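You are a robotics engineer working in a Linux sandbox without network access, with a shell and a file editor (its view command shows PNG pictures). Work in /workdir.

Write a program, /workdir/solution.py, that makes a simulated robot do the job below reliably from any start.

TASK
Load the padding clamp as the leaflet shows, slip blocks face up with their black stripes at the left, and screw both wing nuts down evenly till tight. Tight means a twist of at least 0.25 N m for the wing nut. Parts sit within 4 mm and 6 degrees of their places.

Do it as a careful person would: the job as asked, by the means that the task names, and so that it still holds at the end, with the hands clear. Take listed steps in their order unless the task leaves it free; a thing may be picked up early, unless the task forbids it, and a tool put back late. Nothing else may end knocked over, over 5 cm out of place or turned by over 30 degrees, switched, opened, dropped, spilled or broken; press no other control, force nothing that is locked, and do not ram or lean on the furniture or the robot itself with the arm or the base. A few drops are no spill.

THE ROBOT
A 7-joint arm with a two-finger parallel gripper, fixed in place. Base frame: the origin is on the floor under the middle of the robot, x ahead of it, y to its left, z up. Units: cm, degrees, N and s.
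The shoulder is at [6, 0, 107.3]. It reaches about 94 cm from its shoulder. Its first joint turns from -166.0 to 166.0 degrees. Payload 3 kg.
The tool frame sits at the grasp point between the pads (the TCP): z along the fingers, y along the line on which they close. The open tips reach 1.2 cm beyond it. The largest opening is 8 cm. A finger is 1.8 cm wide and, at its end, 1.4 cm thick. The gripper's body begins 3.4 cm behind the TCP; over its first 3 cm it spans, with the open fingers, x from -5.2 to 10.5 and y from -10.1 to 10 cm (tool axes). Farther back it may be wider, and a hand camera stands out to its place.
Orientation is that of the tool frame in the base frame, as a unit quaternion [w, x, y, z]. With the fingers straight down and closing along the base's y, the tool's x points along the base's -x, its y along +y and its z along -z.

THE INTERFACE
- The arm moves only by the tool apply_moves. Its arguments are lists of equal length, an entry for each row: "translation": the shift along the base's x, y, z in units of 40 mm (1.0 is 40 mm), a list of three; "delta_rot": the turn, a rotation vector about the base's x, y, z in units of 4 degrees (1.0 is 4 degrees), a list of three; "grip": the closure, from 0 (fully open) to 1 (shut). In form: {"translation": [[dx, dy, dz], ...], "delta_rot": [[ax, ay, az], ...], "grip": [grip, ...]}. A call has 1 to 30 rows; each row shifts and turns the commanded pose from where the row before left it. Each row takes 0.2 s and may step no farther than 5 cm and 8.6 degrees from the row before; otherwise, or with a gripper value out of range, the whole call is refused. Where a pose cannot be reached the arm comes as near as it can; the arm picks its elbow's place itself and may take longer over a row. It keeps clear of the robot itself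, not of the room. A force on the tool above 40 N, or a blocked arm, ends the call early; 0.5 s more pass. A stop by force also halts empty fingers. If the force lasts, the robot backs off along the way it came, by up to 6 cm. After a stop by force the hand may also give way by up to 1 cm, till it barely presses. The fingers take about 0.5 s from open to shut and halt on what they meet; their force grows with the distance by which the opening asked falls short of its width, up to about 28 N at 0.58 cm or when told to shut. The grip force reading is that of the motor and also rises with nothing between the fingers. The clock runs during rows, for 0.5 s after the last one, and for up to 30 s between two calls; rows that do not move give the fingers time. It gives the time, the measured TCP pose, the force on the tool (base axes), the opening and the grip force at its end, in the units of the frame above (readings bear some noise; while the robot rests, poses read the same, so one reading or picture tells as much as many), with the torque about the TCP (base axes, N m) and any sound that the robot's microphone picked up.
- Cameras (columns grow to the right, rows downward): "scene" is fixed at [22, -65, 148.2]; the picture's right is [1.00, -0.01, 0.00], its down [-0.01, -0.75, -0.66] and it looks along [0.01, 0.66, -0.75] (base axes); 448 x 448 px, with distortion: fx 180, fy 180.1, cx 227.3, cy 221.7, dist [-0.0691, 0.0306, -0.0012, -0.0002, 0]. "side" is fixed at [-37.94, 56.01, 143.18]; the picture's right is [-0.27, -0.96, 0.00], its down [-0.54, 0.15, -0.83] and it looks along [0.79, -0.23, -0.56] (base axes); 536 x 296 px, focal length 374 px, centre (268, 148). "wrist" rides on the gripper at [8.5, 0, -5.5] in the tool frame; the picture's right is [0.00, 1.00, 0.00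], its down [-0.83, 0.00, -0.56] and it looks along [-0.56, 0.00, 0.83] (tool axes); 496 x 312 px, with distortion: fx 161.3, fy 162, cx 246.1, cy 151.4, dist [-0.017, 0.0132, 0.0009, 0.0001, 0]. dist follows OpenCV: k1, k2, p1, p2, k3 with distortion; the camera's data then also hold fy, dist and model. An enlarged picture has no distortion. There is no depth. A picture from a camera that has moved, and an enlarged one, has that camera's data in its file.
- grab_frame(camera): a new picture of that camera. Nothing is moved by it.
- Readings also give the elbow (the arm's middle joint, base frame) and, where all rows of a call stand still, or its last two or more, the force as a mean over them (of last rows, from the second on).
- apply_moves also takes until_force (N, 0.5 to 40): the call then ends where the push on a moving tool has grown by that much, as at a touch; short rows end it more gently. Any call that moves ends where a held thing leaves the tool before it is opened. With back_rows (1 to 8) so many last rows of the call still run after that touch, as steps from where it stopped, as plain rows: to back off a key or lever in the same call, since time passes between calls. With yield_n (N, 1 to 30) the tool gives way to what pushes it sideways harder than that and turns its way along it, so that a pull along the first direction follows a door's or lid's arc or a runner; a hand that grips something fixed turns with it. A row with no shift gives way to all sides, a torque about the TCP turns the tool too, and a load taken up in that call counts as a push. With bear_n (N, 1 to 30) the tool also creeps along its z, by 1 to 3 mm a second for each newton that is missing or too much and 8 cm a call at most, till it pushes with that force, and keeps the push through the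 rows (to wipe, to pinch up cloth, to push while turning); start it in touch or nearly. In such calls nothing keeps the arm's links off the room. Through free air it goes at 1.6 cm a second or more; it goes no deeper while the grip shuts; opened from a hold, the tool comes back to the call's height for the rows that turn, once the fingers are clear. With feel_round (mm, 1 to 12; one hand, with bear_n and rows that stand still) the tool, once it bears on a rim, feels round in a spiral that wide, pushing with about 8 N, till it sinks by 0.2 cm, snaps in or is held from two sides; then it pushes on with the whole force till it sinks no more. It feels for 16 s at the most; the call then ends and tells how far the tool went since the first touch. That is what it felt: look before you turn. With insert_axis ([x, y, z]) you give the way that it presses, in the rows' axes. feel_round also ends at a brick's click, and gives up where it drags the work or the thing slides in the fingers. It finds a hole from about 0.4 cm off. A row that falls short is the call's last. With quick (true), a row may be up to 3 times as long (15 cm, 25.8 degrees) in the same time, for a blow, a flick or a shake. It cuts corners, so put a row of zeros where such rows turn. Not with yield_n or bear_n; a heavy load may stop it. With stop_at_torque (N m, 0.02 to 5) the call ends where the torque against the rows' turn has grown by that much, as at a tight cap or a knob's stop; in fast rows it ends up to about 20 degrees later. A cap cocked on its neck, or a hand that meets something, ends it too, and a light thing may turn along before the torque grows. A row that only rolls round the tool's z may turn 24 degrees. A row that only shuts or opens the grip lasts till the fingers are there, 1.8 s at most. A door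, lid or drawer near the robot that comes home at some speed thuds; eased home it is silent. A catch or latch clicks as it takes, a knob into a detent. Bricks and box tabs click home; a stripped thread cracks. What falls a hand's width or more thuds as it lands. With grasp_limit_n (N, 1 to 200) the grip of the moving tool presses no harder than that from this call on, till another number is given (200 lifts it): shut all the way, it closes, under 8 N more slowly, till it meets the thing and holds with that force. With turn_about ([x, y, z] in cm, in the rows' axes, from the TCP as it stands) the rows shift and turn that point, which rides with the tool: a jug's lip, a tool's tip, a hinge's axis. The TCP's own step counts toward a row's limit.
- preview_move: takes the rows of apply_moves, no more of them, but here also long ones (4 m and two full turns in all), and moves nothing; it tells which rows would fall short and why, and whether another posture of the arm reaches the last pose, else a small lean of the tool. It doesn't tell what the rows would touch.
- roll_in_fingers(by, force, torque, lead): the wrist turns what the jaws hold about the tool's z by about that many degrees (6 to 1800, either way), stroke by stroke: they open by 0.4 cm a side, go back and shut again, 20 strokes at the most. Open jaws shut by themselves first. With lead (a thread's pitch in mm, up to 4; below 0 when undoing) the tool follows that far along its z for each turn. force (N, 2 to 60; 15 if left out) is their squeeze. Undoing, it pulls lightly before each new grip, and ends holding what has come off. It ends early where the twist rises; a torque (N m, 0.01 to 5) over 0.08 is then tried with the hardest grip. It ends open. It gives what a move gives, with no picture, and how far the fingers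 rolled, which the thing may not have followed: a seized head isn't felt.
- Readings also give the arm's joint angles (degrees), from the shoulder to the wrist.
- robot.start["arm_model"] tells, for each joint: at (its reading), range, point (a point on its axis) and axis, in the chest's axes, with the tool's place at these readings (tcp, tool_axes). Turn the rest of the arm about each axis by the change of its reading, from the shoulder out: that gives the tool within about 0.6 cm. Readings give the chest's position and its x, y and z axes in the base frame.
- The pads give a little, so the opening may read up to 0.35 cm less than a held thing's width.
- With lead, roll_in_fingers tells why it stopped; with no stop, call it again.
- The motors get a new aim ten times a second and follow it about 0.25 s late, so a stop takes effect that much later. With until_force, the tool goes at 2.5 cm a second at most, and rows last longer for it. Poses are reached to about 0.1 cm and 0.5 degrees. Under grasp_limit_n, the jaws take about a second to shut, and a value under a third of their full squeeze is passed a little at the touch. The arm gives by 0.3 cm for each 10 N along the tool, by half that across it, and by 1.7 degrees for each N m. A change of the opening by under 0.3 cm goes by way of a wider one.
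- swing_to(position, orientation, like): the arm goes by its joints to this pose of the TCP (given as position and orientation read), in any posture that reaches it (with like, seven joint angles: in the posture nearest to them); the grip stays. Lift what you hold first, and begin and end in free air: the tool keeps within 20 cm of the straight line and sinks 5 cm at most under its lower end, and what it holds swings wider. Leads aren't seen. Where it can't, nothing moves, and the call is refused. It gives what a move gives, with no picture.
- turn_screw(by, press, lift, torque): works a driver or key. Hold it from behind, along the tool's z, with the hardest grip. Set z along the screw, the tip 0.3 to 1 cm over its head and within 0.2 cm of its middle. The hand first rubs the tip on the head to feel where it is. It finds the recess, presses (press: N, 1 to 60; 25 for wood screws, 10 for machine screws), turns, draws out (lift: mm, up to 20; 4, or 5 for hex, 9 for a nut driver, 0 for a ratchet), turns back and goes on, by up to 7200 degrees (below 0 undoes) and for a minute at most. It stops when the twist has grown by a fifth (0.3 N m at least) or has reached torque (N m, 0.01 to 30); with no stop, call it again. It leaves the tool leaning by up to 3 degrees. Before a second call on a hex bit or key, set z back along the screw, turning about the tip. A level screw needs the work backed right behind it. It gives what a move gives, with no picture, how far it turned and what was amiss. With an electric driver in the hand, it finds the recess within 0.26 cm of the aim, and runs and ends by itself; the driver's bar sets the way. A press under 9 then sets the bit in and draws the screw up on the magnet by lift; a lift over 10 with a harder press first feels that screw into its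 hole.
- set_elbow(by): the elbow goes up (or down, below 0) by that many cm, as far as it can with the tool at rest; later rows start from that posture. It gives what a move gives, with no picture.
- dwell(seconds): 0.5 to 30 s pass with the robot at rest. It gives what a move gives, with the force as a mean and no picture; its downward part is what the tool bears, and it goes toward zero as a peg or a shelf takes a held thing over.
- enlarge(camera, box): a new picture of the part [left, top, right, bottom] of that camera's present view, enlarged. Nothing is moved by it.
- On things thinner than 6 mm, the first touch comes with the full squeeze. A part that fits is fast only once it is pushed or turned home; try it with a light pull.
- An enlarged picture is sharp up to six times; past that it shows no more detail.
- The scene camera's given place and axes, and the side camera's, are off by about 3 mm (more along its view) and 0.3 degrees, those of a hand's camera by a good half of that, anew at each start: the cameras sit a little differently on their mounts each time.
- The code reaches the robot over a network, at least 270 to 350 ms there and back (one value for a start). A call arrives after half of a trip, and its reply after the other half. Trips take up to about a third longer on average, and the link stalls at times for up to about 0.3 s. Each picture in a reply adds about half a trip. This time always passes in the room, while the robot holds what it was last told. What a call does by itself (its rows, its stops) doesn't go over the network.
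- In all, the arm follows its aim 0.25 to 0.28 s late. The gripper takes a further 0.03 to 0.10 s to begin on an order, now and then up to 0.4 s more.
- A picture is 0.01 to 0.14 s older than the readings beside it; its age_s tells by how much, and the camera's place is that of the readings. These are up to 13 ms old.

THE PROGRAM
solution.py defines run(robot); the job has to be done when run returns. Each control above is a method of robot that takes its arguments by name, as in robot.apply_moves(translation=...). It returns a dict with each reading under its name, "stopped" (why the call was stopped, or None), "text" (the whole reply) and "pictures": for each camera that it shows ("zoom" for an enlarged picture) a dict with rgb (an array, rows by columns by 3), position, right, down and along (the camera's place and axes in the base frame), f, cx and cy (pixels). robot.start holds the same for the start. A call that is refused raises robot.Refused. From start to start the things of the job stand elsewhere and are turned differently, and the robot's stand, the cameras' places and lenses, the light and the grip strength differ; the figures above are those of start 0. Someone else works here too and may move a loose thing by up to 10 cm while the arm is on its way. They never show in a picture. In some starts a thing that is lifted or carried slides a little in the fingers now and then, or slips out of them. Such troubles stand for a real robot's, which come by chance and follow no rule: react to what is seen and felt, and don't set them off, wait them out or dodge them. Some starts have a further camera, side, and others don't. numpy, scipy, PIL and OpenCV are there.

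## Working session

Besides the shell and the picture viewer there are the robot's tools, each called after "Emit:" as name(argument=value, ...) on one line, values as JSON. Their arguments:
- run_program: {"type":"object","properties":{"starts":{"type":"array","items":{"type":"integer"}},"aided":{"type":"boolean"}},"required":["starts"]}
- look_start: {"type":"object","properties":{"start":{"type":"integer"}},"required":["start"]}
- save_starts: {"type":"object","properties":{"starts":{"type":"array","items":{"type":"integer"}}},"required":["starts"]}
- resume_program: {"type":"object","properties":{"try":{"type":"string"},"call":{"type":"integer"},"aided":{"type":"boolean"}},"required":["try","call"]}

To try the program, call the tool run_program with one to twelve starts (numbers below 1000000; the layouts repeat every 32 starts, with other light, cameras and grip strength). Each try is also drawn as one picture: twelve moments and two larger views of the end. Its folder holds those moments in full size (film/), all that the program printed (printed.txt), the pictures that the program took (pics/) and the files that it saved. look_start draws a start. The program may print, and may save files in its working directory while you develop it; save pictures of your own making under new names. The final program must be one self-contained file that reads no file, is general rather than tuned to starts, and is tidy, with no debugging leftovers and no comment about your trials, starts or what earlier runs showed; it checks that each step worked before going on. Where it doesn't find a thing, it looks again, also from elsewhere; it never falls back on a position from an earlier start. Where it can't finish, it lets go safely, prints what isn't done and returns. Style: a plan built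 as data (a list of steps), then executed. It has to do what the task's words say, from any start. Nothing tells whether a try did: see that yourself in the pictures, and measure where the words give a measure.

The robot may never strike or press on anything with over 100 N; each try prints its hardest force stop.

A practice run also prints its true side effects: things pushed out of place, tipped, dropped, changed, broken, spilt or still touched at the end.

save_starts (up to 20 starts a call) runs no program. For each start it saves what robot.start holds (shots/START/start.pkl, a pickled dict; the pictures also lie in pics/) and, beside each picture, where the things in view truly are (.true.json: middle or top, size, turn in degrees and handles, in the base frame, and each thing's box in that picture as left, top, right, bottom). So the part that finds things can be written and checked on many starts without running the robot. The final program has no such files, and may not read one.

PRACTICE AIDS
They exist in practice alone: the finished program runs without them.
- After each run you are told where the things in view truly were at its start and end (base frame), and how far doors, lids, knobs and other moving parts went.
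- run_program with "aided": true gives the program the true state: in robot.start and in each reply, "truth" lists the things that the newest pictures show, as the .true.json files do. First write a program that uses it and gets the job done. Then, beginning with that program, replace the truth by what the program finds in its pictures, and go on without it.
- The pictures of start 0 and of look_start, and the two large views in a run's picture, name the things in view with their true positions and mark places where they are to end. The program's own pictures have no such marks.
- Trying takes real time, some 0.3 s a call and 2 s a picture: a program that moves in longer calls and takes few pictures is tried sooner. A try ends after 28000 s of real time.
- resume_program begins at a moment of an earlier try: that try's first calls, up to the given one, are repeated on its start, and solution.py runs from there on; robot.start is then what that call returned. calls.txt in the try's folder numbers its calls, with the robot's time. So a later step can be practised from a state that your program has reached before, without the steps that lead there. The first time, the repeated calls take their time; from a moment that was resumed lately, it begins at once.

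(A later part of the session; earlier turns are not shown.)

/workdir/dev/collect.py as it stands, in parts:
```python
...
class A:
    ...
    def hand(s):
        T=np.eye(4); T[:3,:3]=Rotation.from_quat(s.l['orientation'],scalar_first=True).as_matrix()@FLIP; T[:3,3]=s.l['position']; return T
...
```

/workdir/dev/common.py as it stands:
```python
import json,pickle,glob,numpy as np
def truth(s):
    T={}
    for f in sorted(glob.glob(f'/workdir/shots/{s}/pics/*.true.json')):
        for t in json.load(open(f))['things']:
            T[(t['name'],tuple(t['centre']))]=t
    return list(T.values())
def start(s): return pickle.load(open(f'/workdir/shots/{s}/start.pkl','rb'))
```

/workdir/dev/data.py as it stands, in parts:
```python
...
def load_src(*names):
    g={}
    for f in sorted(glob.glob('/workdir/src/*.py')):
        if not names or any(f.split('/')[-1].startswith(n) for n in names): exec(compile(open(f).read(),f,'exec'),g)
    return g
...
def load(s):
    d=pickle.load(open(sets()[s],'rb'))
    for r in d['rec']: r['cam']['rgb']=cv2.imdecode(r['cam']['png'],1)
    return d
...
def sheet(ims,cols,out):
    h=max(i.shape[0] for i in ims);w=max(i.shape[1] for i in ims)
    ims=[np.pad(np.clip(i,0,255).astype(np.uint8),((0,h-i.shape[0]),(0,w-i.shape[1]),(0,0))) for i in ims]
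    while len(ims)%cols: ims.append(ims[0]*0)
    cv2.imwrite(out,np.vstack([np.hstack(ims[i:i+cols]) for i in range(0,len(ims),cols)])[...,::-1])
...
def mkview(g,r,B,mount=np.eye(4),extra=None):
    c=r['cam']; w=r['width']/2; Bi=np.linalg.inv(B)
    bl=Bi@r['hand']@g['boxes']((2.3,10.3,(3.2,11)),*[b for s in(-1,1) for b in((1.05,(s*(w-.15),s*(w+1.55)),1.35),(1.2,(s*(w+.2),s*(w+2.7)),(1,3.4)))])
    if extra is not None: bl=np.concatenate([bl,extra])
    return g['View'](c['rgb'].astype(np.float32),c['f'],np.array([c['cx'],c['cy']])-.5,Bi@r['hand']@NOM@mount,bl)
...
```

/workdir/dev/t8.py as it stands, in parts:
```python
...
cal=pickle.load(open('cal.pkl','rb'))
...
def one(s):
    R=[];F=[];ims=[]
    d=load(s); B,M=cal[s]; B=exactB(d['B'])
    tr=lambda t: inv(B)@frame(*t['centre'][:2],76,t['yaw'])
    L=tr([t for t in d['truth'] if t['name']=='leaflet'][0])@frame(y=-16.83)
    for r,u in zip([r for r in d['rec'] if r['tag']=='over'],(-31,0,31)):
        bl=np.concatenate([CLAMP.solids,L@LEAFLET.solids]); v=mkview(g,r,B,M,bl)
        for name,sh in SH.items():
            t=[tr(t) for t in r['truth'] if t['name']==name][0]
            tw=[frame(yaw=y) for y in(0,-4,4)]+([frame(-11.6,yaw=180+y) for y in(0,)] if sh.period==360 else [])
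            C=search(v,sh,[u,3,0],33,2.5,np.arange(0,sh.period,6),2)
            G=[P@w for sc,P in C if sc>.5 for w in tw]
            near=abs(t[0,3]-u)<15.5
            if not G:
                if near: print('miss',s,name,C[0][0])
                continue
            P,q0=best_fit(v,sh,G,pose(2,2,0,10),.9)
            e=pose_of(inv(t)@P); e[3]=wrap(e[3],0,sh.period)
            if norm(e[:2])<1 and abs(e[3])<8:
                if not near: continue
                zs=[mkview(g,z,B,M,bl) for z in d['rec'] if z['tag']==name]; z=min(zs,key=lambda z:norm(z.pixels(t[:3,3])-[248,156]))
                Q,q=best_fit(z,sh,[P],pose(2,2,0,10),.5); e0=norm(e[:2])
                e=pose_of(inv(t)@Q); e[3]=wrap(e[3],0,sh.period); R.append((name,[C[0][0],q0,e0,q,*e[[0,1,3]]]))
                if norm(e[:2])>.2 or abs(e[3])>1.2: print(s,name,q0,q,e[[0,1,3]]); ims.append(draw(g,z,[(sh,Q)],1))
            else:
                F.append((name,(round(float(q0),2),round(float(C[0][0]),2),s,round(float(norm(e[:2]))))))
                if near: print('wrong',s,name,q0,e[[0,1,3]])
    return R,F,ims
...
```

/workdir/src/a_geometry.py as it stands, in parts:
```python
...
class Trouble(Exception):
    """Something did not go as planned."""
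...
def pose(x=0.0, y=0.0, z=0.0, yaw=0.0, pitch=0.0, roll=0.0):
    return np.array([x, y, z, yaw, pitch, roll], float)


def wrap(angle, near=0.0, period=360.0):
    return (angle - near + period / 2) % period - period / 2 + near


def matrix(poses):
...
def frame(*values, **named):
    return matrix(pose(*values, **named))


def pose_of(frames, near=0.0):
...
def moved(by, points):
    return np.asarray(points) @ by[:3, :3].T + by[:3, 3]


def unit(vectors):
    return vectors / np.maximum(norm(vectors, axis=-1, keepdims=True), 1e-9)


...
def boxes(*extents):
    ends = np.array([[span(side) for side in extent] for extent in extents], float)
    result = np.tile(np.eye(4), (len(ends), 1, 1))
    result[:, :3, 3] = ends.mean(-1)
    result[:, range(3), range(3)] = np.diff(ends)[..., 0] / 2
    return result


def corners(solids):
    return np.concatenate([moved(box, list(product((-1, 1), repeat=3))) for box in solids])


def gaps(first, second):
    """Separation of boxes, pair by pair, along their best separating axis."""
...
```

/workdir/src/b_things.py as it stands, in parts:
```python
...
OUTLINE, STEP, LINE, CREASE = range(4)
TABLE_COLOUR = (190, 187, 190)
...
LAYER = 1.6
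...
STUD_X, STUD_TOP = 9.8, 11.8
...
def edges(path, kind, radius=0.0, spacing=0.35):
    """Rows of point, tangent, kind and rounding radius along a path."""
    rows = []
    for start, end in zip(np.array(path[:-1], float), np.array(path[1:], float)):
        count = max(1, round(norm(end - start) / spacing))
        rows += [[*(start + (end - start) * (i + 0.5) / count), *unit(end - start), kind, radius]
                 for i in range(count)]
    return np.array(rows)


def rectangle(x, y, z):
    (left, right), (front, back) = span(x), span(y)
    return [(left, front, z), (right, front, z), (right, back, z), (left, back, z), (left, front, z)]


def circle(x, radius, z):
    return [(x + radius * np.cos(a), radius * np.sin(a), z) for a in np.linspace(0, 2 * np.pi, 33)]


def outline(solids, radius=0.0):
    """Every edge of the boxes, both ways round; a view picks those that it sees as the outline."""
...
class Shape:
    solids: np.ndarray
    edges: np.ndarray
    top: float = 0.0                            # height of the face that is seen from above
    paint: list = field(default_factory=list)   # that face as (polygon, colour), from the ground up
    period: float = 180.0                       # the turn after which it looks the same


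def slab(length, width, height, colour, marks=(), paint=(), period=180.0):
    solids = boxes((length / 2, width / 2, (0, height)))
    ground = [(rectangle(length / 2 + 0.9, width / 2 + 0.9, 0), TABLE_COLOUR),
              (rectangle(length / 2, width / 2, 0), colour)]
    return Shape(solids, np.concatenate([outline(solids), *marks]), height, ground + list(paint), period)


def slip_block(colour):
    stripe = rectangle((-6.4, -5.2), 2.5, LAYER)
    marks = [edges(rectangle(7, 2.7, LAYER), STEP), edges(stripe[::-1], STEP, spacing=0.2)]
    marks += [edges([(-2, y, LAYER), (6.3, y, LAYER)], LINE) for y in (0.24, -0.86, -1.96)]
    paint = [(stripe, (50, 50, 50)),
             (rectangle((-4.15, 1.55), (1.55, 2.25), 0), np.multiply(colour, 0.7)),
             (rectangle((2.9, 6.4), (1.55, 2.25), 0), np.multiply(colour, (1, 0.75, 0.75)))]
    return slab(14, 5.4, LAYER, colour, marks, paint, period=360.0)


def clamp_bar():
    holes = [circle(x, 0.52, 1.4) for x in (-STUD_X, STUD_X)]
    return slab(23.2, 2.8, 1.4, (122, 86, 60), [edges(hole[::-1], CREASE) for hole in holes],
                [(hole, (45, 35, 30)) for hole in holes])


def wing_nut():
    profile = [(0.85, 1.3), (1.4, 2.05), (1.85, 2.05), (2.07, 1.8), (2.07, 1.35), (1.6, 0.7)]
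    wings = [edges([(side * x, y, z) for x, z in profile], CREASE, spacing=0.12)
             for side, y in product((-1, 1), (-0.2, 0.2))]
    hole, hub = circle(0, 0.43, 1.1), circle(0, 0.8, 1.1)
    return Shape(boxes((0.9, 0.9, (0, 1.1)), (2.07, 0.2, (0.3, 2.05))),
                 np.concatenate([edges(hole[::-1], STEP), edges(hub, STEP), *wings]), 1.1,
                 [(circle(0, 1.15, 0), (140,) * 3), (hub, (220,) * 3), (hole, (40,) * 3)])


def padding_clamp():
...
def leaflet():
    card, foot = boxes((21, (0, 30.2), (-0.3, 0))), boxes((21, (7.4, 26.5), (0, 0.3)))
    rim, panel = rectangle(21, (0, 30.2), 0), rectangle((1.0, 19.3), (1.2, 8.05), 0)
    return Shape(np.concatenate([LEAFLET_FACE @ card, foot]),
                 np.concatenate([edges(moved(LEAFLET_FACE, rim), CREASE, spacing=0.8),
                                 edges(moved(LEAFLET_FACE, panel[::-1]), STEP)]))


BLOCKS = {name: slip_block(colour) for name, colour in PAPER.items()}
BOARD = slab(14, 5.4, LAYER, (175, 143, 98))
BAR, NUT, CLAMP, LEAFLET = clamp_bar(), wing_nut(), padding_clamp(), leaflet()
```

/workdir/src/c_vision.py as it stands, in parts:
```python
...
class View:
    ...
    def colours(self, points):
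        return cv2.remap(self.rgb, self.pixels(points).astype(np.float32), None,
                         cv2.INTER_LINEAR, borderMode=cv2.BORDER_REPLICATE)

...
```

View /workdir/dev/m1.png

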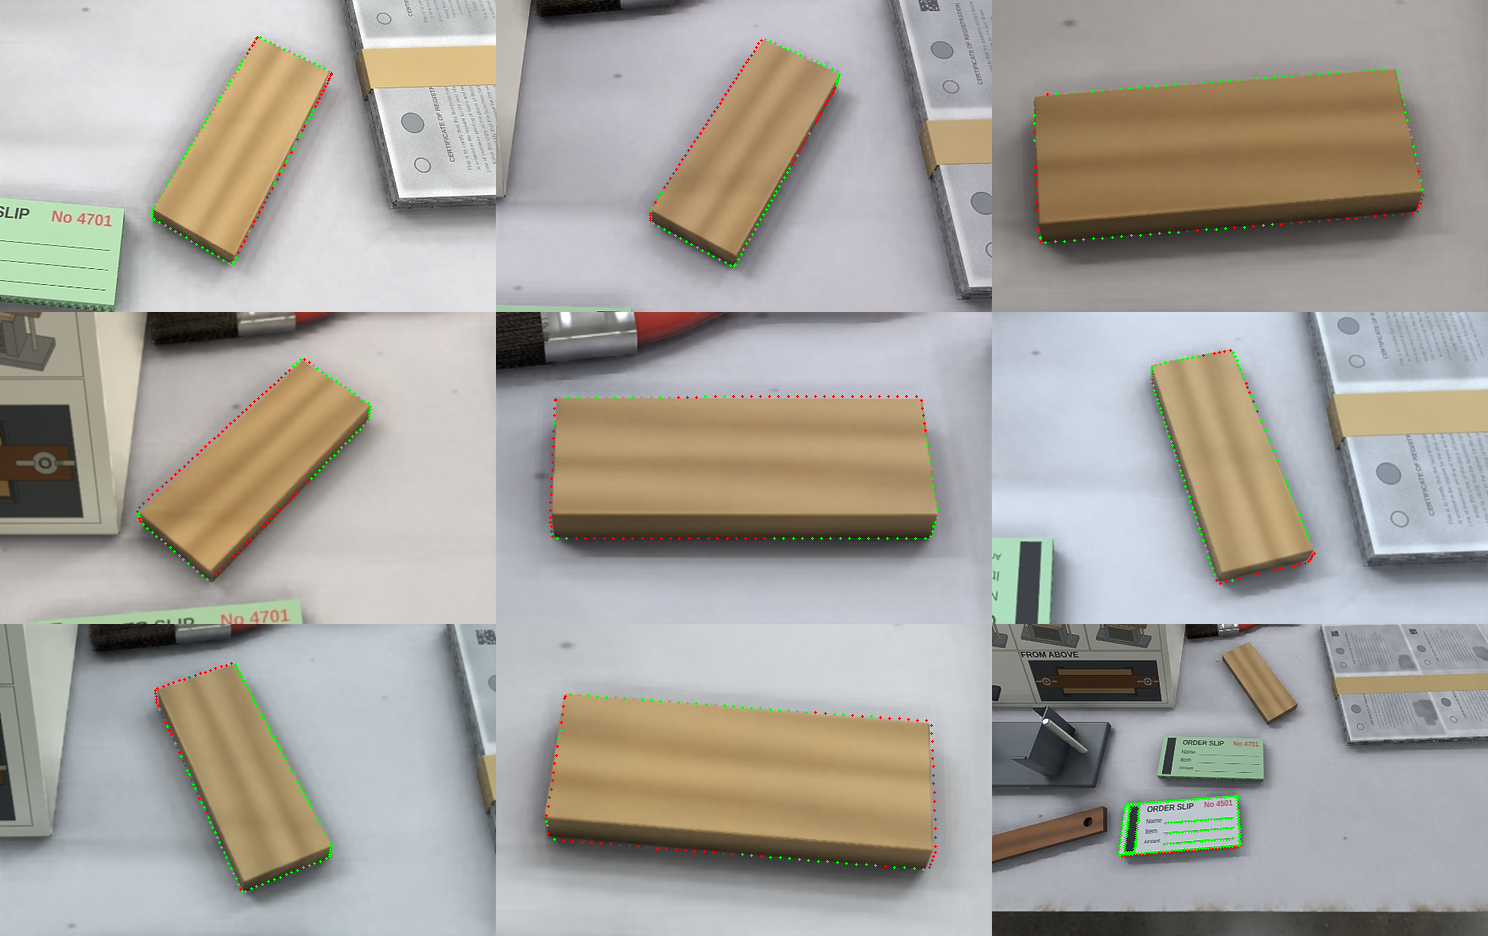

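```bash
cd /workdir && python - <<'E'
import re
p='src/a_geometry.py'; s=open(p).read()
s=s.replace('''def corners(solids):''','''def grown(solids, margin):
    result = solids.copy()
    result[..., :3, :3] *= 1 + margin / norm(solids[..., :3, :3], axis=-2, keepdims=True)
    return result


def corners(solids):''')
open(p,'w').write(s)
p='src/b_things.py'; s=open(p).read()
s=s.replace('''    rows = []
    for box in solids:
        core = box @ np.diag([*(1 - radius / norm(box[:3, :3], axis=0)), 1])
        for start, end in product(product((-1, 1), repeat=3), repeat=2):
            if np.count_nonzero(np.subtract(start, end)) == 1:
                rows.append(edges(moved(core, [start, end]), OUTLINE, radius))
    return np.concatenate(rows)
''','''    sides = [(start, end) for start, end in product(product((-1, 1), repeat=3), repeat=2)
             if np.count_nonzero(np.subtract(start, end)) == 1]
    return np.concatenate([edges(moved(core, side), OUTLINE, radius)
                           for core, side in product(grown(solids, -radius), sides)])
''')
s=s.replace('''    period: float = 180.0                       # the turn after which it looks the same


def slab(length, width, height, colour, marks=(), paint=(), period=180.0):
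    solids = boxes((length / 2, width / 2, (0, height)))
    ground = [(rectangle(length / 2 + 0.9, width / 2 + 0.9, 0), TABLE_COLOUR),
              (rectangle(length / 2, width / 2, 0), colour)]
    return Shape(solids, np.concatenate([outline(solids), *marks]), height, ground + list(paint), period)
''','''    period: float = 180.0                       # the turn after which it looks the same
    twins: list = field(default_factory=list)   # poses that a coarse look does not tell apart


def slab_paint(x, y, colour):
    return [(rectangle(x + 0.9, y + 0.9, 0), TABLE_COLOUR), (rectangle(x, y, 0), colour)]
''')
s=s.replace('''    stripe = rectangle((-6.4, -5.2), 2.5, LAYER)
    marks = [edges(rectangle''','''    solids, stripe = boxes((7, 2.7, (0, LAYER))), rectangle((-6.4, -5.2), 2.5, LAYER)
    marks = [outline(solids), edges(rectangle''')
s=s.replace('''    return slab(14, 5.4, LAYER, colour, marks, paint, period=360.0)


def clamp_bar():
    holes = [circle(x, 0.52, 1.4) for x in (-STUD_X, STUD_X)]
    return slab(23.2, 2.8, 1.4, (122, 86, 60), [edges(hole[::-1], CREASE) for hole in holes],
                [(hole, (45, 35, 30)) for hole in holes])
''','''    return Shape(solids, np.concatenate(marks), LAYER, slab_paint(7, 2.7, colour) + paint, 360.0,
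                 [pose(), pose(-11.6, yaw=180)])


def plank(x, y, height, colour, holes=()):
    solids, rim = boxes((x, y, (0, height))), rectangle(x - 0.04, y - 0.04, height - 0.04)
    holes = [circle(place, 0.52, height) for place in holes]
    marks = [outline(solids, 0.12), edges(rim, CREASE), *(edges(hole, CREASE) for hole in holes)]
    marks += [edges(end, CREASE, spacing=0.15) for end in (rim[1:3], rim[3:5])]
    paint = slab_paint(x, y, colour) + [(hole, (45, 35, 30)) for hole in holes]
    return Shape(solids, np.concatenate(marks), height, paint, twins=[pose(yaw=yaw) for yaw in (0, -4, 4)])
''')
s=s.replace('''(hub, (220,) * 3), (hole, (40,) * 3)])''','''(hub, (220,) * 3), (hole, (40,) * 3)],
                 twins=[pose(yaw=yaw) for yaw in range(0, 180, 15)])''')
s=s.replace('''BOARD = slab(14, 5.4, LAYER, (175, 143, 98))
BAR, NUT, CLAMP, LEAFLET = clamp_bar(), wing_nut(), padding_clamp(), leaflet()''','''BOARD = plank(7, 2.7, LAYER, (175, 143, 98))
BAR = plank(11.6, 1.4, 1.4, (122, 86, 60), (-STUD_X, STUD_X))
NUT, CLAMP, LEAFLET = wing_nut(), padding_clamp(), leaflet()''')
open(p,'w').write(s)
p='dev/t8.py'; s=open(p).read()
s=s.replace("sh.period,6),2)","sh.period,6),8)").replace("G=[P@w for sc,P in C if sc>.5 for w in tw]","G=[P@w for sc,P in C if sc>max(.56,C[0][0]-.12) for w in matrix(sh.twins)]")
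open(p,'w').write(s)
E
cd dev; time python t8.py white board bar
```

```text
white slip block 20 
 min [ 0.72  0.87  0.02  0.89 -0.09 -0.05 -0.75] max [0.81 0.99 0.12 0.99 0.12 0.11 0.58] 
 mean [ 0.75  0.97  0.07  0.95  0.    0.02 -0.04] std [0.03 0.03 0.03 0.03 0.06 0.04 0.33] 
 false [(0.98, 0.7, 21, 51), (0.96, 0.69, 6, 54), (0.89, 0.59, 16, 16), (0.47, 0.58, 10, 27)]
plywood pressing board 20 
 min [ 0.63  0.87  0.03  0.86 -0.1  -0.12 -0.7 ] max [0.93 0.98 0.16 0.98 0.1  0.07 0.67] 
 mean [ 0.81  0.95  0.08  0.92 -0.02 -0.    0.07] std [0.08 0.03 0.04 0.04 0.05 0.06 0.36] 
 false [(0.5, 0.56, 3, 41), (0.49, 0.56, 18, 33), (0.44, 0.57, 12, 48)]
brown clamp bar 20 
 min [ 0.8   0.94  0.03  0.82 -0.1  -0.06 -0.76] max [0.93 0.98 0.13 0.94 0.1  0.06 0.5 ] 
 mean [ 0.87  0.96  0.07  0.89  0.    0.01 -0.01] std [0.04 0.01 0.03 0.04 0.06 0.04 0.36] 
 false [(0.77, 0.73, 16, 2), (0.74, 0.65, 23, 2), (0.68, 0.63, 18, 4)]
real	1m12.031s
user	2m10.607s
sys	0m0.446s
```

```bash
cd /workdir && cat > src/d_planning.py <<'E'


# ---------------------------------------------------------------- planning

TABLE_HEIGHT = 76.0
SHOULDER = np.array([6.0, 0.0, 107.3])
JOINT_RANGES = np.array([(-150, 150), (-93, 95), (-1, 1), (39, 168), (-150, 150), (-27, 173), (-203, 113)])
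HAND = np.concatenate([
    boxes((2.1, 10.1, (3.4, 11)), ((2, 5.2), 2, (4.4, 8.7)), ((-8.6, -2), 1.3, (7.2, 10.2)),
          (1.5, (4, 10), (11, 13.5)), (4.8, 4.8, (10.7, 28))),
    frame(-9.4, 0, 6.85, pitch=-34) @ boxes((1.35, 1.3, 1.35)),
    frame(yaw=225) @ boxes(((0, 9), 3, (11, 17)))])
SHELVES = boxes((90, (28, 80), (0, 26)), ((-56, -39), (19, 30), (0, 4.5)))
LEAST_ROOM = 0.3


def hand_boxes(opening):
    fingers = [(width, (side * opening / 2, side * (opening / 2 + thickness)), height) for side in (-1, 1)
               for width, thickness, height in ((0.9, 1.4, (-1.2, 1.2)), (1.05, 2.55, (1.1, 3.4)))]
    return np.concatenate([boxes(*fingers), HAND])


def posture(hands):
    """Joint angles, with the elbow up, for hand frames given in the base frame."""
    upper, lower = 32.66, 39.28
    up = hands[:, :3, 2]
    head = hands[:, :3, 3] + 20.7 * up - SHOULDER
    forearm = unit(head * [1, 1, 0])
    for _ in range(8):
        outward = unit(forearm - dot(forearm, up)[:, None] * up)
        wrist = head - 8.8 * outward
        azimuth, slope = np.arctan2(wrist[:, 1], wrist[:, 0]), np.arccos(unit(wrist)[:, 2])
        stretch = np.clip(norm(wrist, axis=1), 7, 71.9)
        above, below = (np.arccos((near ** 2 + stretch ** 2 - far ** 2) / (2 * near * stretch))
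                        for near, far in ((upper, lower), (lower, upper)))
        lean, dip = slope - above - np.radians(14.63), slope + below + np.radians(12.13)
        forearm = np.c_[np.cos(azimuth) * np.sin(dip), np.sin(azimuth) * np.sin(dip), np.cos(dip)]
    hinge, pivot = np.c_[-np.sin(azimuth), np.cos(azimuth), 0 * azimuth], np.cross(up, outward)
    return np.degrees([azimuth, lean, 0 * lean, dip - lean,
                       np.arctan2(dot(np.cross(hinge, pivot), forearm), dot(hinge, pivot)),
                       np.arccos(-dot(forearm, up)),
                       np.arctan2(dot(outward, hands[:, :3, 1]), dot(outward, hands[:, :3, 0]))]).T


def line(start, goal, shift, turn):
    """Poses after `start` up to `goal`, at most `shift` and `turn` apart."""
    change = goal - start
    count = int(max(norm(change[:3]) / shift, np.abs(change[3:]).sum() / turn)) + 1
    return np.linspace(start, goal, count + 1)[1:]


def clearance(frames, solids, obstacles, enough=2.0):
    """For each frame, the least gap between the boxes that ride on it and the obstacles."""
    riders = frames[:, None] @ solids
    sizes = np.abs(riders[:, :, None, :3, :3]).sum(-1) + np.abs(obstacles[:, :3, :3]).sum(-1)
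    apart = np.abs(riders[:, :, None, :3, 3] - obstacles[:, :3, 3]) - sizes
    which, rider, obstacle = np.nonzero(apart.max(-1) < enough)
    least = np.full(len(frames), enough)
    np.minimum.at(least, which, gaps(riders[which, rider], obstacles[obstacle]))
    return least


@dataclass(eq=False)
class Grasp:
    hand: np.ndarray   # the hand's frame in the part's
    width: float
    cost: float
    exact: bool        # fit for seating the part, and not only for moving it

    def __post_init__(self):
        self.solids = hand_boxes(self.width + 0.7)


def pinch(yaw, offset, pitch):
    """The hand's frame on a part, with the finger tips just above the part's underside."""
    height = 0.22 + 1.2 * np.cos(np.radians(pitch)) + 0.9 * abs(np.sin(np.radians(pitch)))
    return frame(yaw=yaw) @ frame(-offset, 0, height, pitch=pitch)


def slab_grasps(width, offsets, best_offset):
    return [Grasp(pinch(yaw, offset, pitch), width, abs(offset - best_offset) / 5 + abs(pitch - 12) / 30,
                  -1.5 <= offset - best_offset <= 3.5 and 0 <= pitch <= 32)
            for yaw, offset, pitch in product((0, 180), offsets, (-20, -10, 0, 6, 12, 16, 20, 24, 28, 32, 42))]


def nut_grasps():
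    ways = [(side + skew, 1.8, abs(skew) / 30) for side, skew in product((0, 180), range(-45, 46, 15))]
    ways += [(90, 4.15, 0.4), (270, 4.15, 0.4)]
    return [Grasp(pinch(yaw, 0, pitch), width, cost + abs(pitch) / 15, pitch == 0 and cost < 1)
            for (yaw, width, cost), pitch in product(ways, range(-20, 41, 5))]


@dataclass(eq=False)
class Part:
    name: str
    shape: Shape
    grasps: list
    seat: np.ndarray           # where it belongs
    mouth: float               # the height at which it enters the clamp
    rolls: tuple = (0,)        # how it may lean at its seat, to keep the hand off the leaflet
    place: np.ndarray = None   # where it is known to lie
    seated: bool = False


def job_parts():
    layers = {**{f'{name} slip block': shape for name, shape in BLOCKS.items()}, 'pressing board': BOARD}
    across = slab_grasps(5.4, np.r_[-5.5, -4, -2.5, -1.5:3.6:0.5, 4.5, 5.5], 0)
    parts = [Part(name, shape, across, frame(z=LAYER * level), GUIDE_TOP, (0, 3, 6, 9))
             for level, (name, shape) in enumerate(layers.items(), 1)]
    parts.append(Part('clamp bar', BAR, slab_grasps(2.8, np.r_[-10:11], 3), frame(z=6 * LAYER), STUD_TOP))
    parts += [Part(f'{side} wing nut', NUT, nut_grasps(), frame(x, 0, STUD_TOP), STUD_TOP)
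              for side, x in (('left', -STUD_X), ('right', STUD_X))]
    return {part.name: part for part in parts}


class Bench:
    """What is known of the table, and how the hand can move over it."""

    def __init__(self):
        self.origin = frame(z=TABLE_HEIGHT)
        self.fixtures = np.zeros((0, 4, 4))
        self.parts = job_parts()

    def solids(self, but=()):
        lying = [part for part in self.parts.values() if part.place is not None and part not in but]
        return np.concatenate([self.fixtures, *(part.place @ part.shape.solids for part in lying)])

    def obstacles(self, but=()):
        return np.concatenate([self.solids(but), SHELVES])

    def easy_yaw(self, points):
        """The hand's yaw at which the last joint is in the middle of its range."""
        ray = points - moved(inv(self.origin), SHOULDER)
        return wrap(np.degrees(np.arctan2(ray[..., 1], ray[..., 0])), -pose_of(self.origin)[3]) + 45

    def hand_pose(self, hands):
        return pose_of(hands, self.easy_yaw(hands[..., :3, 3]))

    def in_reach(self, poses):
        joints = posture(self.origin @ matrix(poses))
        joints[:, 6] = wrap(joints[:, 6], self.easy_yaw(poses[:, :3]) - poses[:, 3] - 45)
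        return np.all((joints > JOINT_RANGES[:, 0]) & (joints < JOINT_RANGES[:, 1]), axis=1)

    def route(self, start, goal, solids):
        """Poses that lead up, across and down, no higher than is needed."""
        obstacles = self.obstacles()
        for detour, height in product(([], [pose(0, -5, 0, self.easy_yaw(np.zeros(3)))]), range(4, 45, 2)):
            stops = [start, *detour, goal]
            stops = [pose(*stop[:2], max(stop[2], height), *stop[3:]) for stop in stops]
            across = np.concatenate([line(*leg, 1.5, 6) for leg in zip(stops, stops[1:])])
            if self.in_reach(across).all() and clearance(matrix(across), solids, obstacles).min() > 1.2:
                return [*stops, goal]
        raise Trouble('the hand finds no way')

    def awkwardness(self, grasps, placed, obstacles):
        """The cost of each grasp on a part that lies at `placed`; infinite where it cannot be had."""
        hands = placed @ np.array([grasp.hand for grasp in grasps])
        room = clearance(hands, np.array([grasp.solids for grasp in grasps]), obstacles, 1.2)
        poses = self.hand_pose(hands)
        possible = (room > LEAST_ROOM) & self.in_reach(poses) & self.in_reach(poses + pose(z=10))
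        return np.where(possible, 5 * (1.2 - room) ** 2, np.inf)

    def pick_costs(self, part, grasps, placed):
        return self.awkwardness(grasps, placed, self.obstacles([part])) + [grasp.cost for grasp in grasps]

    def landings(self, part, grasps):
        """For each grasp, the part's frame when it is let go in the clamp, and the cost of that."""
        obstacles = self.obstacles([other for other in self.parts.values() if other.seated or other is part])
        ways = list(product(part.rolls, np.arange(0, 360, part.shape.period)))
        frames = part.seat @ np.array([frame(z=2.7 * np.radians(roll), roll=roll) @ frame(yaw=yaw)
                                       for roll, yaw in ways])
        costs = np.array([self.awkwardness(grasps, placed, obstacles) + roll / 5
                          for placed, (roll, _) in zip(frames, ways)])
        return frames[costs.argmin(0)], costs.min(0)

    def seating_costs(self, part):
        """The grasps with which the part can be put in its place, and what each costs there."""
        grasps = [grasp for grasp in part.grasps if grasp.exact]
        costs = self.landings(part, grasps)[1]
        if np.isinf(costs.min()):
            raise Trouble(f'the hand has no room to put the {part.name} in')
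        good = np.flatnonzero(costs < costs.min() + 1.5)
        return [grasps[index] for index in good], costs[good] - costs.min()

    def free_spot(self, part, grasp, near):
        """A place on the table to put the part down, from which it can be taken into the clamp."""
        grasps, costs = self.seating_costs(part)
        spots = matrix([pose(side * x, y, 0, yaw) for side, x, y, yaw
                        in product((-1, 1), (22, 27, 32, 37), (-10, -5, 0), range(0, 360, 30))])
        rim = spots[:, :3, :3] @ corners(part.shape.solids).T + spots[:, :3, 3:]
        spots = spots[(rim[:, 1].min(1) > -14) & (np.abs(rim[:, 0]).max(1) < 45)]
        spots = spots[clearance(spots, part.shape.solids, self.obstacles([part])) > 1.5]
        for spot in sorted(spots, key=lambda spot: norm((spot - near) * [3, 3, 3, 1])):
            if (self.pick_costs(part, [grasp], spot)[0] < grasp.cost + 0.1
                    and min(self.pick_costs(part, grasps, spot) + costs) < 1.5):
                return spot
        raise Trouble(f'there is no room to put the {part.name} down')

    def choose_grasp(self, part):
        """The best grasp for the part where it lies, and whether it serves all the way into the clamp."""
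        grasps, costs = self.seating_costs(part)
        direct = self.pick_costs(part, grasps, part.place) + costs
        roundabout = self.pick_costs(part, part.grasps, part.place) + 2.5
        if np.isinf(roundabout.min()):
            raise Trouble(f'the hand cannot get at the {part.name}')
        if direct.min() < roundabout.min():
            return grasps[direct.argmin()], True
        return part.grasps[roundabout.argmin()], False
E
cd dev; cat > lay.py <<'E'
import pickle,glob,re,sys
from common import *
L={}
for s in range(32):
    T=truth(s)
    for f in glob.glob(f'/workdir/runs/0[12][0189]_start{s}/rec.pkl'):
        T=list({(t['name'],tuple(t['centre'])):t for t in T+pickle.load(open(f,'rb'))['truth']}.values())
    L[s]=T; n=[t['name'] for t in T]
    if 'padding clamp' not in n or 'leaflet' not in n: print(s,'padding clamp' in n,'leaflet' in n)
pickle.dump(L,open('lay.pkl','wb'))
print(sorted({t['name'] for T in L.values() for t in T}))
E
python lay.py; grep -A1 -e '--- 22' -e '--- 6 ' tab.txt | cut -c1-200
cat > t9.py <<'E'
from data import *
import time,sys
g=load_src('a','b','c','d'); globals().update({k:v for k,v in g.items() if k[0]!='_'}); np.set_printoptions(precision=1,suppress=True,linewidth=200)
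L=pickle.load(open('lay.pkl','rb'))
def mk(s):
    T=L[s]; b=Bench(); F=lambda t: frame(*t['centre'][:2],76,t['yaw']); get=lambda n:[F(t) for t in T if t['name'].endswith(n)]
    b.origin=(get('padding clamp') or [frame(51.05,41.15,76,-45)])[0]; Bi=inv(b.origin)
    lf=[Bi@x@frame(y=-16.83) for x in get('leaflet')] or [np.eye(4)]
    b.fixtures=np.concatenate([CLAMP.solids,lf[0]@LEAFLET.solids]); nuts=get('wing nut')
    for n,p in b.parts.items(): p.place=Bi@(nuts.pop() if 'nut' in n else get(n)[0])
    return b
def gs(gr): 
    p=pose_of(gr.hand); return 'o%.1f p%.0f'%(-dot(gr.hand[:2,3],unit(gr.hand[:2,0])),p[4])+(' y%.0f'%p[3] if gr.width in(1.8,4.15) else '')
if __name__=='__main__':
  for s in map(int,sys.argv[1:]) if sys.argv[1:] else range(32):
    b=mk(s); out=[]; t0=time.time()
    for n,p in b.parts.items():
        try:
            o=n[0].upper()
            while 1:
                gr,direct=b.choose_grasp(p); o+=' '+gs(gr)+' c%.1f'%clearance((p.place@gr.hand)[None],gr.solids,b.obstacles([p]))[0]
                if direct: break
                p.place=b.free_spot(p,gr,p.place); o+=' >(%.0f,%.0f)'%tuple(p.place[:2,3])
            f,c=b.landings(p,[gr]); full=o+' /%.1f r%.0f'%(clearance(f@gr.hand,gr.solids,b.fixtures)[0],abs(pose_of(f[0])[5]))
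            st=b.hand_pose(p.place@gr.hand); p.place=None
            b.route(st,b.hand_pose(frame(z=p.mouth+.5-p.seat[2,3])@f[0]@gr.hand),np.concatenate([gr.solids,inv(gr.hand)@p.shape.solids]))
            if '>' in o or 'yellow' in n or 'c0.' in o or s==0: out.append(full)
        except Trouble as e: out.append(o+' !!'+str(e))
        p.place=p.seat; p.seated=True
    print(s,' | '.join(out),'%.1fs'%(time.time()-t0))
E
python t9.py
```

```text
0 True False
7 True False
17 True False
22 False False
30 True False
['brown clamp bar', 'glue bottle', 'green slip block', 'leaflet', 'padding clamp', 'paste brush', 'pink slip block', 'plywood pressing board', 'red wrapped booklet pack', 'white booklet parcel', 'white slip block', 'wing nut', 'yellow slip block']
--- 6 tcp [49.6, -5.69, 109.85] [0.0, 0.0, 1.0, 0.0] chest [-0.0, -0.02, 107.3] ['scene', 'wrist', 'side'] scene [ 22.  -65.  148.2] 224.5 (448, 448, 3) wrist f 161.3 (312, 496, 3)
no clamp
--
--- 22 tcp [40.04, 9.15, 109.79] [0.0, 0.0, 1.0, 0.0] chest [-0.01, -0.01, 107.3] ['scene', 'wrist', 'side'] scene [  5.   50.  132.2] 173.2 (448, 448, 3) wrist f 161.3 (312, 496, 3)
no clamp
0 Y !!the hand has no room to put the yellow slip block in | P o0.5 p16 c2.0 /0.9 r0 | W o1.5 p12 c2.0 /1.2 r0 | G o-0.0 p12 c1.8 /2.0 r0 | P o-0.0 p12 c2.0 /2.0 r0 | C o9.0 p-0 c1.5 >(-27,-5) o3.0 p12 c2.0 /1.5 r0 | L o-0.0 p-0 y90 c2.0 /2.0 r0 | R o-0.0 p-0 y-90 c0.4 /2.0 r0 0.4s
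1 Y !!the hand has no room to put the yellow slip block in | L o-0.0 p-5 y0 c1.6 >(-32,0) o-0.0 p-0 y90 c2.0 /2.0 r0 0.4s
2 Y !!the hand has no room to put the yellow slip block in | C o9.0 p-0 c1.1 >(22,-10) o3.0 p12 c2.0 /1.5 r0 0.4s
3 Y !!the hand has no room to put the yellow slip block in | L o-0.0 p-0 y-150 c1.4 >(-32,0) o-0.0 p-0 y90 c2.0 /2.0 r0 | R !!the hand cannot get at the right wing nut 0.4s
4 Y !!the hand has no room to put the yellow slip block in | C o10.0 p6 c0.8 >(22,-10) o3.0 p12 c2.0 /1.5 r0 0.4s
5 Y !!the hand has no room to put the yellow slip block in | W o1.5 p12 c0.8 /1.2 r0 | C o9.0 p-0 c1.2 >(22,-10) o3.0 p12 c2.0 /1.5 r0 | L o-0.0 p-5 y0 c2.0 >(-37,0) o-0.0 p-0 y90 c2.0 /2.0 r0 0.4s
6 Y !!the hand has no room to put the yellow slip block in | C o10.0 p-0 c1.6 >(22,-10) o3.0 p12 c2.0 /1.5 r0 | R !!the hand cannot get at the right wing nut 0.4s
7 Y !!the hand has no room to put the yellow slip block in | R o-0.0 p-0 y45 c1.3 >(-27,0) o-0.0 p-0 y90 c2.0 /2.0 r0 0.4s
8 Y !!the hand has no room to put the yellow slip block in | G o-0.0 p12 c0.8 /2.0 r0 | C o10.0 p-0 c0.9 >(22,-10) o3.0 p12 c2.0 /1.5 r0 | R o-0.0 p-10 y165 c1.4 >(-27,0) o-0.0 p-0 y-90 c1.3 /2.0 r0 0.4s
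9 Y !!the hand has no room to put the yellow slip block in | C o-10.0 p32 c0.6 >(22,-10) o3.0 p12 c2.0 /1.5 r0 | R o-0.0 p-5 y-180 c1.3 >(-27,0) o-0.0 p-0 y90 c2.0 /2.0 r0 0.4s
10 Y !!the hand has no room to put the yellow slip block in | C o10.0 p-10 c1.2 >(22,-10) o3.0 p12 c2.0 /1.5 r0 0.4s
11 Y !!the hand has no room to put the yellow slip block in | W o1.5 p12 c0.8 /1.2 r0 | C o-10.0 p20 c1.0 >(22,-10) o3.0 p12 c2.0 /1.5 r0 | L o-0.0 p-10 y90 c1.1 >(-27,0) o-0.0 p-0 y90 c2.0 /2.0 r0 | R o-0.0 p25 y165 c1.0 >(-22,0) o-0.0 p-0 y0 c1.9 /0.8 r0 0.5s
12 Y !!the hand has no room to put the yellow slip block in | C o10.0 p6 c0.9 >(22,-10) o3.0 p12 c2.0 /1.5 r0 | L o-0.0 p5 y90 c2.0 >(-37,0) o-0.0 p-0 y90 c2.0 /2.0 r0 0.4s
13 Y !!the hand has no room to put the yellow slip block in | C o10.0 p-10 c1.1 >(22,-10) o3.0 p12 c2.0 /1.5 r0 0.4s
14 Y !!the hand has no room to put the yellow slip block in | W o1.5 p12 c0.8 /1.2 r0 | C o-10.0 p42 c1.2 >(22,-10) o3.0 p12 c2.0 /1.5 r0 0.4s
15 Y !!the hand has no room to put the yellow slip block in | C o10.0 p-10 c1.1 >(22,-10) o3.0 p12 c2.0 /1.5 r0 | L o-0.0 p-10 y-30 c1.1 >(-27,0) o-0.0 p-0 y90 c2.0 /2.0 r0 0.4s
16 Y !!the hand has no room to put the yellow slip block in | R o-0.0 p-0 y45 c1.1 >(-27,0) o-0.0 p-0 y90 c2.0 /2.0 r0 0.4s
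17 Y !!the hand has no room to put the yellow slip block in | C o10.0 p-0 c1.1 >(22,-10) o3.0 p12 c2.0 /1.5 r0 | L !!the hand cannot get at the left wing nut | R o-0.0 p-15 y90 c1.2 >(-27,0) o-0.0 p-0 y90 c2.0 /2.0 r0 0.4s
18 Y !!the hand has no room to put the yellow slip block in | C o8.0 p-0 c1.4 >(22,-10) o3.0 p12 c2.0 /1.5 r0 | R o-0.0 p-15 y-150 c1.2 >(-27,0) o-0.0 p-0 y90 c2.0 /2.0 r0 0.4s
19 Y !!the hand has no room to put the yellow slip block in | C o10.0 p-10 c1.1 >(22,-10) o3.0 p12 c2.0 /1.5 r0 | L o-0.0 p-15 y-180 c2.0 >(-37,0) o-0.0 p-0 y90 c2.0 /2.0 r0 0.4s
20 Y !!the hand has no room to put the yellow slip block in | G o-1.0 p12 c0.9 /2.0 r0 | C o9.0 p6 c1.3 >(-22,-10) o3.0 p12 c2.0 /1.5 r0 0.4s
21 Y !!the hand has no room to put the yellow slip block in | C o-10.0 p32 c1.3 >(-22,-10) o3.0 p12 c2.0 /1.5 r0 | R o-0.0 p-5 y45 c1.1 >(-22,0) o-0.0 p-0 y15 c1.5 /0.8 r0 0.4s
22 Y !!the hand has no room to put the yellow slip block in | W o1.5 p12 c0.8 /1.2 r0 | C o-10.0 p42 c1.1 >(-22,-10) o3.0 p12 c2.0 /1.5 r0 | L o-0.0 p35 y-180 c0.6 >(-37,0) o-0.0 p-0 y90 c2.0 /2.0 r0 0.4s
23 Y !!the hand has no room to put the yellow slip block in | C o6.0 p6 c0.9 /0.8 r0 0.4s
24 Y !!the hand has no room to put the yellow slip block in | C o10.0 p-0 c1.2 >(22,-10) o3.0 p12 c2.0 /1.5 r0 | R !!the hand cannot get at the right wing nut 0.4s
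25 Y !!the hand has no room to put the yellow slip block in | C !!the hand cannot get at the clamp bar | L !!the hand cannot get at the left wing nut | R o-0.0 p-0 y-30 c1.9 >(-32,0) o-0.0 p-0 y-90 c2.0 /2.0 r0 0.4s
26 Y !!the hand has no room to put the yellow slip block in | P o1.5 p-10 c2.0 >(37,0) o-0.0 p6 c2.0 /2.0 r0 | C o-10.0 p24 c1.3 >(-22,-10) o3.0 p12 c2.0 /1.5 r0 | R o-0.0 p-0 y-90 c0.9 /2.0 r0 0.5s
27 Y !!the hand has no room to put the yellow slip block in | C o-10.0 p28 c1.1 >(22,-10) o3.0 p12 c2.0 /1.5 r0 | L o-0.0 p10 y90 c1.8 >(-32,0) o-0.0 p-0 y90 c2.0 /2.0 r0 | R o-0.0 p-20 y-45 c1.0 >(-27,0) o-0.0 p-0 y90 c2.0 /2.0 r0 0.4s
28 Y !!the hand has no room to put the yellow slip block in | C o5.0 p6 c0.9 /0.9 r0 | R !!the hand cannot get at the right wing nut 0.3s
29 Y !!the hand has no room to put the yellow slip block in | C o-10.0 p32 c1.1 >(22,-10) o3.0 p12 c2.0 /1.5 r0 | L !!the hand cannot get at the left wing nut | R o-0.0 p15 y0 c1.1 >(-27,0) o-0.0 p-0 y90 c1.4 /2.0 r0 0.4s
30 Y !!the hand has no room to put the yellow slip block in | C o6.0 p-0 c0.6 /0.7 r0 | R o-0.0 p15 y15 c0.8 >(-27,0) o-0.0 p-0 y90 c2.0 /2.0 r0 0.4s
31 Y !!the hand has no room to put the yellow slip block in | C o10.0 p-0 c1.4 >(22,-10) o3.0 p12 c2.0 /1.5 r0 0.4s
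```

```bash
cd /workdir && python - <<'E'
p='src/d_planning.py'; s=open(p).read()
s=s.replace('''        obstacles = self.obstacles([other for other in self.parts.values() if other.seated or other is part])
''','''        obstacles = np.array([box for box in self.fixtures if corners([box])[:, 2].max() > part.seat[2, 3] + 0.1])
''')
open(p,'w').write(s)
E
cd dev; python t9.py | cut -d'|' -f1 | tr '\n' ';'; cat > t10.py <<'E'
from t9 import *
for s in (3,6,17,22,24,25,28,29,30):
    b=mk(s); lf=b.fixtures[-1]
    for n,p in b.parts.items():
        if 'nut' in n or (s==25 and 'bar' in n):
            if 'nut' in n:
                for q in b.parts.values():
                    if 'nut' not in q.name: q.place=q.seat
            H=p.place@np.array([g.hand for g in p.grasps]); S=np.array([g.solids for g in p.grasps]); room=clearance(H,S,b.obstacles([p])); r2=clearance(H,S,b.solids([p])); P=b.hand_pose(H); ok=b.in_reach(P)
            if (room*ok).max()<1: print(s,n,pose_of(p.place)[[0,1,3]],'edge %.1f'%(lf[0,3]-21),'r %.0f'%norm(((b.origin@p.place)[:3,3]-SHOULDER)[:2]),'reach',ok.sum(),'room %.2f noshelf %.2f anyreach %.2f'%(np.where(ok,room,-9).max(),np.where(ok,r2,-9).max(),room.max()))
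import collections; D=collections.defaultdict(list)
for s in range(32):
    b=mk(s)
    for t in L[s]:
        if t['name'] in ('glue bottle','paste brush','red wrapped booklet pack','white booklet parcel'): D[t['name']].append([*pose_of(inv(b.origin)@frame(*t['centre'],t['yaw']))[:4],*t['size']])
for k,a in D.items(): print(k,np.min(a,0),np.max(a,0))
E
python t10.py
```

```text
0 Y o0.5 p16 c0.8 /0.1 r3 ;1 Y o0.5 p16 c0.9 /0.1 r3 ;2 Y o0.5 p16 c1.7 /0.1 r3 ;3 Y o-2.5 p16 c1.2 >(-27,0) o0.5 p16 c1.0 /0.1 r3 ;4 Y o0.5 p16 c1.0 /0.2 r0 ;5 Y o-1.5 p16 c1.3 >(-27,0) o0.5 p16 c1.4 /0.1 r3 ;6 Y o0.5 p16 c1.3 /0.1 r3 ;7 Y o-2.5 p12 c0.8 >(-37,-5) o0.5 p16 c1.0 /0.1 r3 ;8 Y o-1.5 p16 c1.2 >(-27,0) o0.5 p16 c1.5 /0.1 r3 ;9 Y o-2.5 p12 c1.3 !!there is no room to put the yellow slip block down ;10 Y o0.5 p16 c2.0 /0.1 r3 ;11 Y o0.5 p16 c2.0 /0.1 r3 ;12 Y o0.5 p16 c2.0 /0.1 r3 ;13 Y o0.5 p16 c1.8 /0.1 r3 ;14 Y o-5.5 p12 c1.5 >(-27,0) o0.5 p16 c1.8 /0.1 r3 ;15 Y o0.5 p16 c2.0 /0.1 r3 ;16 Y o0.5 p16 c1.2 /0.1 r3 ;17 Y o0.5 p16 c0.9 /0.1 r3 ;18 Y o0.5 p16 c2.0 /0.1 r3 ;19 Y o0.5 p16 c0.7 /0.1 r3 ;20 Y o-4.0 p12 c1.2 >(-27,0) o0.5 p16 c2.0 /0.1 r3 ;21 Y o0.5 p16 c2.0 /0.2 r0 ;22 Y o0.5 p16 c2.0 /0.1 r3 ;23 Y o0.5 p16 c0.5 /0.1 r3 ;24 Y o0.5 p16 c1.3 /0.1 r3 ;25 Y o0.5 p16 c0.8 /0.1 r3 ;26 Y o0.5 p16 c2.0 /0.1 r3 ;27 Y o0.5 p16 c1.7 /0.2 r0 ;28 Y o0.5 p16 c1.2 /0.1 r3 ;29 Y o-2.5 p20 c0.9 >(-27,0) o0.5 p16 c1.1 /0.1 r3 ;30 Y o0.5 p16 c2.0 /0.1 r3 ;31 Y o0.5 p16 c1.2 /0.1 r3 ;3 right wing nut [-25.   15.1 104. ] edge -21.0 r 76 reach 135 room -0.02 noshelf -0.02 anyreach 1.26
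6 right wing nut [-29.9  17.9 -99. ] edge -23.3 r 83 reach 37 room -0.34 noshelf -0.34 anyreach 0.20
17 left wing nut [-29.2  19.6 106. ] edge -21.0 r 87 reach 8 room -1.01 noshelf -1.01 anyreach 0.38
22 left wing nut [-35.   20.8 120. ] edge -21.0 r 88 reach 4 room 0.59 noshelf 2.00 anyreach 0.66
24 right wing nut [-25.5  18.5 112. ] edge -21.0 r 83 reach 44 room -0.96 noshelf -0.96 anyreach 0.33
25 clamp bar [ 0.4 -8.7  0. ] edge -22.6 r 49 reach 418 room 0.92 noshelf 0.92 anyreach 0.92
25 left wing nut [-29.1  16.2 -51. ] edge -22.6 r 83 reach 40 room -0.77 noshelf -0.77 anyreach 1.39
28 right wing nut [ -26.8   18.5 -155. ] edge -21.0 r 85 reach 13 room -1.46 noshelf -1.46 anyreach 0.63
29 left wing nut [-30.4  21.1 -98. ] edge -24.4 r 82 reach 59 room 0.04 noshelf 0.88 anyreach 0.20
30 right wing nut [-25.1  17.  177. ] edge -21.0 r 76 reach 137 room 0.91 noshelf 1.80 anyreach 0.91
paste brush [  32.    24.7    0.8 -172.    22.     5.1    1.7] [  32.    24.8    0.8 -172.    22.     5.1    1.7]
red wrapped booklet pack [  -2.9   34.5    1.7 -180.    21.    15.     3.4] [ -2.3  34.9  22.1 178.   21.   15.    3.4]
glue bottle [  19.9   34.7    8.7 -160.     6.6    4.2   17.5] [  20.    34.9    8.7 -160.     6.6    4.2   17.5]
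white booklet parcel [-30.8  37.2  21.7 176.   22.2  12.2   5. ] [-30.8  37.3  21.7 176.   22.2  12.2   5. ]
```

```bash
cd /workdir/dev && cat > t11.py <<'E'
from t9 import *
b=mk(1); p=b.parts['yellow slip block']; ob=b.fixtures[1:-2]
np.set_printoptions(precision=2)
offs=np.arange(-.5,4.1,.5); print('   ',offs)
for pt in (12,16,20,24,28,32,36): print(pt,clearance(p.seat@np.array([pinch(0,o,pt) for o in offs]),hand_boxes(6.1),ob))
ways=[(sd+k,2.5) for sd in(0,180) for k in np.arange(-45,46,7.5)]+[(sd+k,4.8) for sd in(90,270) for k in(-15,-7.5,0,7.5,15)]
C=np.array([(y,w,pt,r) for (y,w),pt,r in product(ways,range(-25,51,5),(0,5,-5,9,-9,13,-13,17,-17))])
S=np.array([hand_boxes(w) for w in (2.5,4.8)])[(C[:,1]>3)*1]
G=matrix(np.c_[0*C[:,:2],1.3+np.abs(C[:,3])/57*(C[:,1]/2+1.4),C[:,[0,2,3]]])
for s in (3,6,17,22,24,25,28,29,30):
    b=mk(s)
    for q in b.parts.values():
        if 'nut' not in q.name: q.place=q.seat
    nuts=[p for p in b.parts.values() if 'nut' in p.name]; p=max(nuts,key=lambda p:p.place[1,3])
    H=p.place@G; room=clearance(H,S,np.concatenate([b.solids(nuts),boxes((90,(30,80),(0,26)),((-56,-40),(19.5,30),(0,4.5)))])); room=np.where(b.in_reach(b.hand_pose(H)),room,-9)
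    print(s,[pose_of(n.place)[[0,1,3]].round().tolist() for n in nuts],end=' ')
    for r in (0,5,9,13,17):
        x=np.where(abs(C[:,3])==r,room,-9); i=x.argmax(); print('| r%d %.2f y%.0f p%.0f n%d'%(r,x[i],C[i,0],C[i,2],(x>.5).sum()),end=' ')
    print()
E
python t11.py; cat > v3.py <<'E'
from t8 import *
ims=[]
for s in (3,6,24,28,29,8):
    d=load(s); B,M=cal[s]; r=[r for r in d['rec'] if r['tag']=='wide'][0]; v=mkview(g,r,B,M)
    X,Y=np.meshgrid(np.arange(-60,-10,.1),np.arange(42,0,-.1)); im=np.clip(v.colours(np.stack([X,Y,0*X],-1)),0,255).astype(np.uint8).copy()
    for k in range(0,500,100): im[::6,k]=(255,0,0)
    for k in range(20,420,100): im[k,::6]=(255,0,0)
    ims.append(im)
sheet(ims,3,'m1.png')
E
python v3.py
```

```text
    [-0.5  0.   0.5  1.   1.5  2.   2.5  3.   3.5  4. ]
12 [ 0.03  0.17 -0.29 -0.75 -1.22 -1.48 -1.29 -1.1  -0.69 -0.19]
16 [-0.48  0.    0.49  0.03 -0.45 -0.93 -0.95 -0.8  -0.64 -0.49]
20 [-1.   -0.53 -0.06  0.41  0.29 -0.2  -0.53 -0.45 -0.33 -0.21]
24 [-1.54 -1.08 -0.62 -0.17  0.31  0.5   0.   -0.    0.03  0.12]
28 [-2.08 -1.58 -1.08 -0.58 -0.08  0.42  0.66  0.48  0.48  0.24]
32 [-2.42 -1.92 -1.42 -0.92 -0.42  0.08  0.58  0.75  0.7   0.2 ]
36 [-2.72 -2.22 -1.78 -1.37 -0.97 -0.56 -0.16  0.05  0.05  0.05]
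3 [[-31.0, 13.0, 96.0], [-25.0, 15.0, 104.0]] | r0 1.20 y105 p50 n4 | r5 1.48 y278 p-25 n18 | r9 1.11 y225 p-15 n10 | r13 1.08 y225 p-15 n8 | r17 1.49 y225 p-20 n17 
6 [[-39.0, 9.0, 3.0], [-30.0, 18.0, -99.0]] | r0 -0.19 y195 p-15 n0 | r5 -0.12 y202 p-15 n0 | r9 0.23 y45 p10 n0 | r13 1.25 y105 p0 n2 | r17 1.73 y105 p-5 n2 
17 [[-29.0, 20.0, 106.0], [-27.0, 11.0, -61.0]] | r0 -0.19 y188 p30 n0 | r5 -0.29 y195 p30 n0 | r9 -0.49 y195 p30 n0 | r13 -0.07 y-22 p-25 n0 | r17 0.43 y210 p25 n0 
22 [[-35.0, 21.0, 120.0], [-30.0, 3.0, 72.0]] | r0 1.59 y180 p35 n7 | r5 1.63 y172 p40 n15 | r9 1.61 y165 p40 n17 | r13 1.81 y195 p35 n22 | r17 1.76 y158 p35 n21 
24 [[-35.0, 8.0, -3.0], [-25.0, 19.0, 112.0]] | r0 -0.93 y-22 p-20 n0 | r5 -0.67 y172 p10 n0 | r9 -0.26 y270 p-25 n0 | r13 1.28 y255 p-15 n3 | r17 0.67 y255 p-10 n1 
25 [[-29.0, 16.0, -51.0], [-31.0, 9.0, -89.0]] | r0 -0.72 y165 p-20 n0 | r5 -0.38 y0 p10 n0 | r9 0.02 y270 p30 n0 | r13 1.27 y75 p-15 n6 | r17 1.01 y75 p-15 n7 
28 [[-36.0, 8.0, 12.0], [-27.0, 18.0, -155.0]] | r0 -0.55 y255 p-25 n0 | r5 -0.53 y262 p-25 n0 | r9 -0.44 y270 p-25 n0 | r13 -0.39 y278 p-25 n0 | r17 0.99 y165 p-5 n3 
29 [[-30.0, 21.0, -98.0], [-29.0, 7.0, 173.0]] | r0 0.22 y15 p20 n0 | r5 0.55 y-45 p25 n2 | r9 0.49 y30 p15 n0 | r13 0.68 y45 p5 n4 | r17 1.24 y38 p15 n5 
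30 [[-30.0, 12.0, 114.0], [-25.0, 17.0, 177.0]] | r0 1.99 y22 p50 n30 | r5 2.00 y30 p50 n47 | r9 2.00 y30 p40 n27 | r13 2.00 y38 p45 n16 | r17 2.00 y135 p-15 n14 
```

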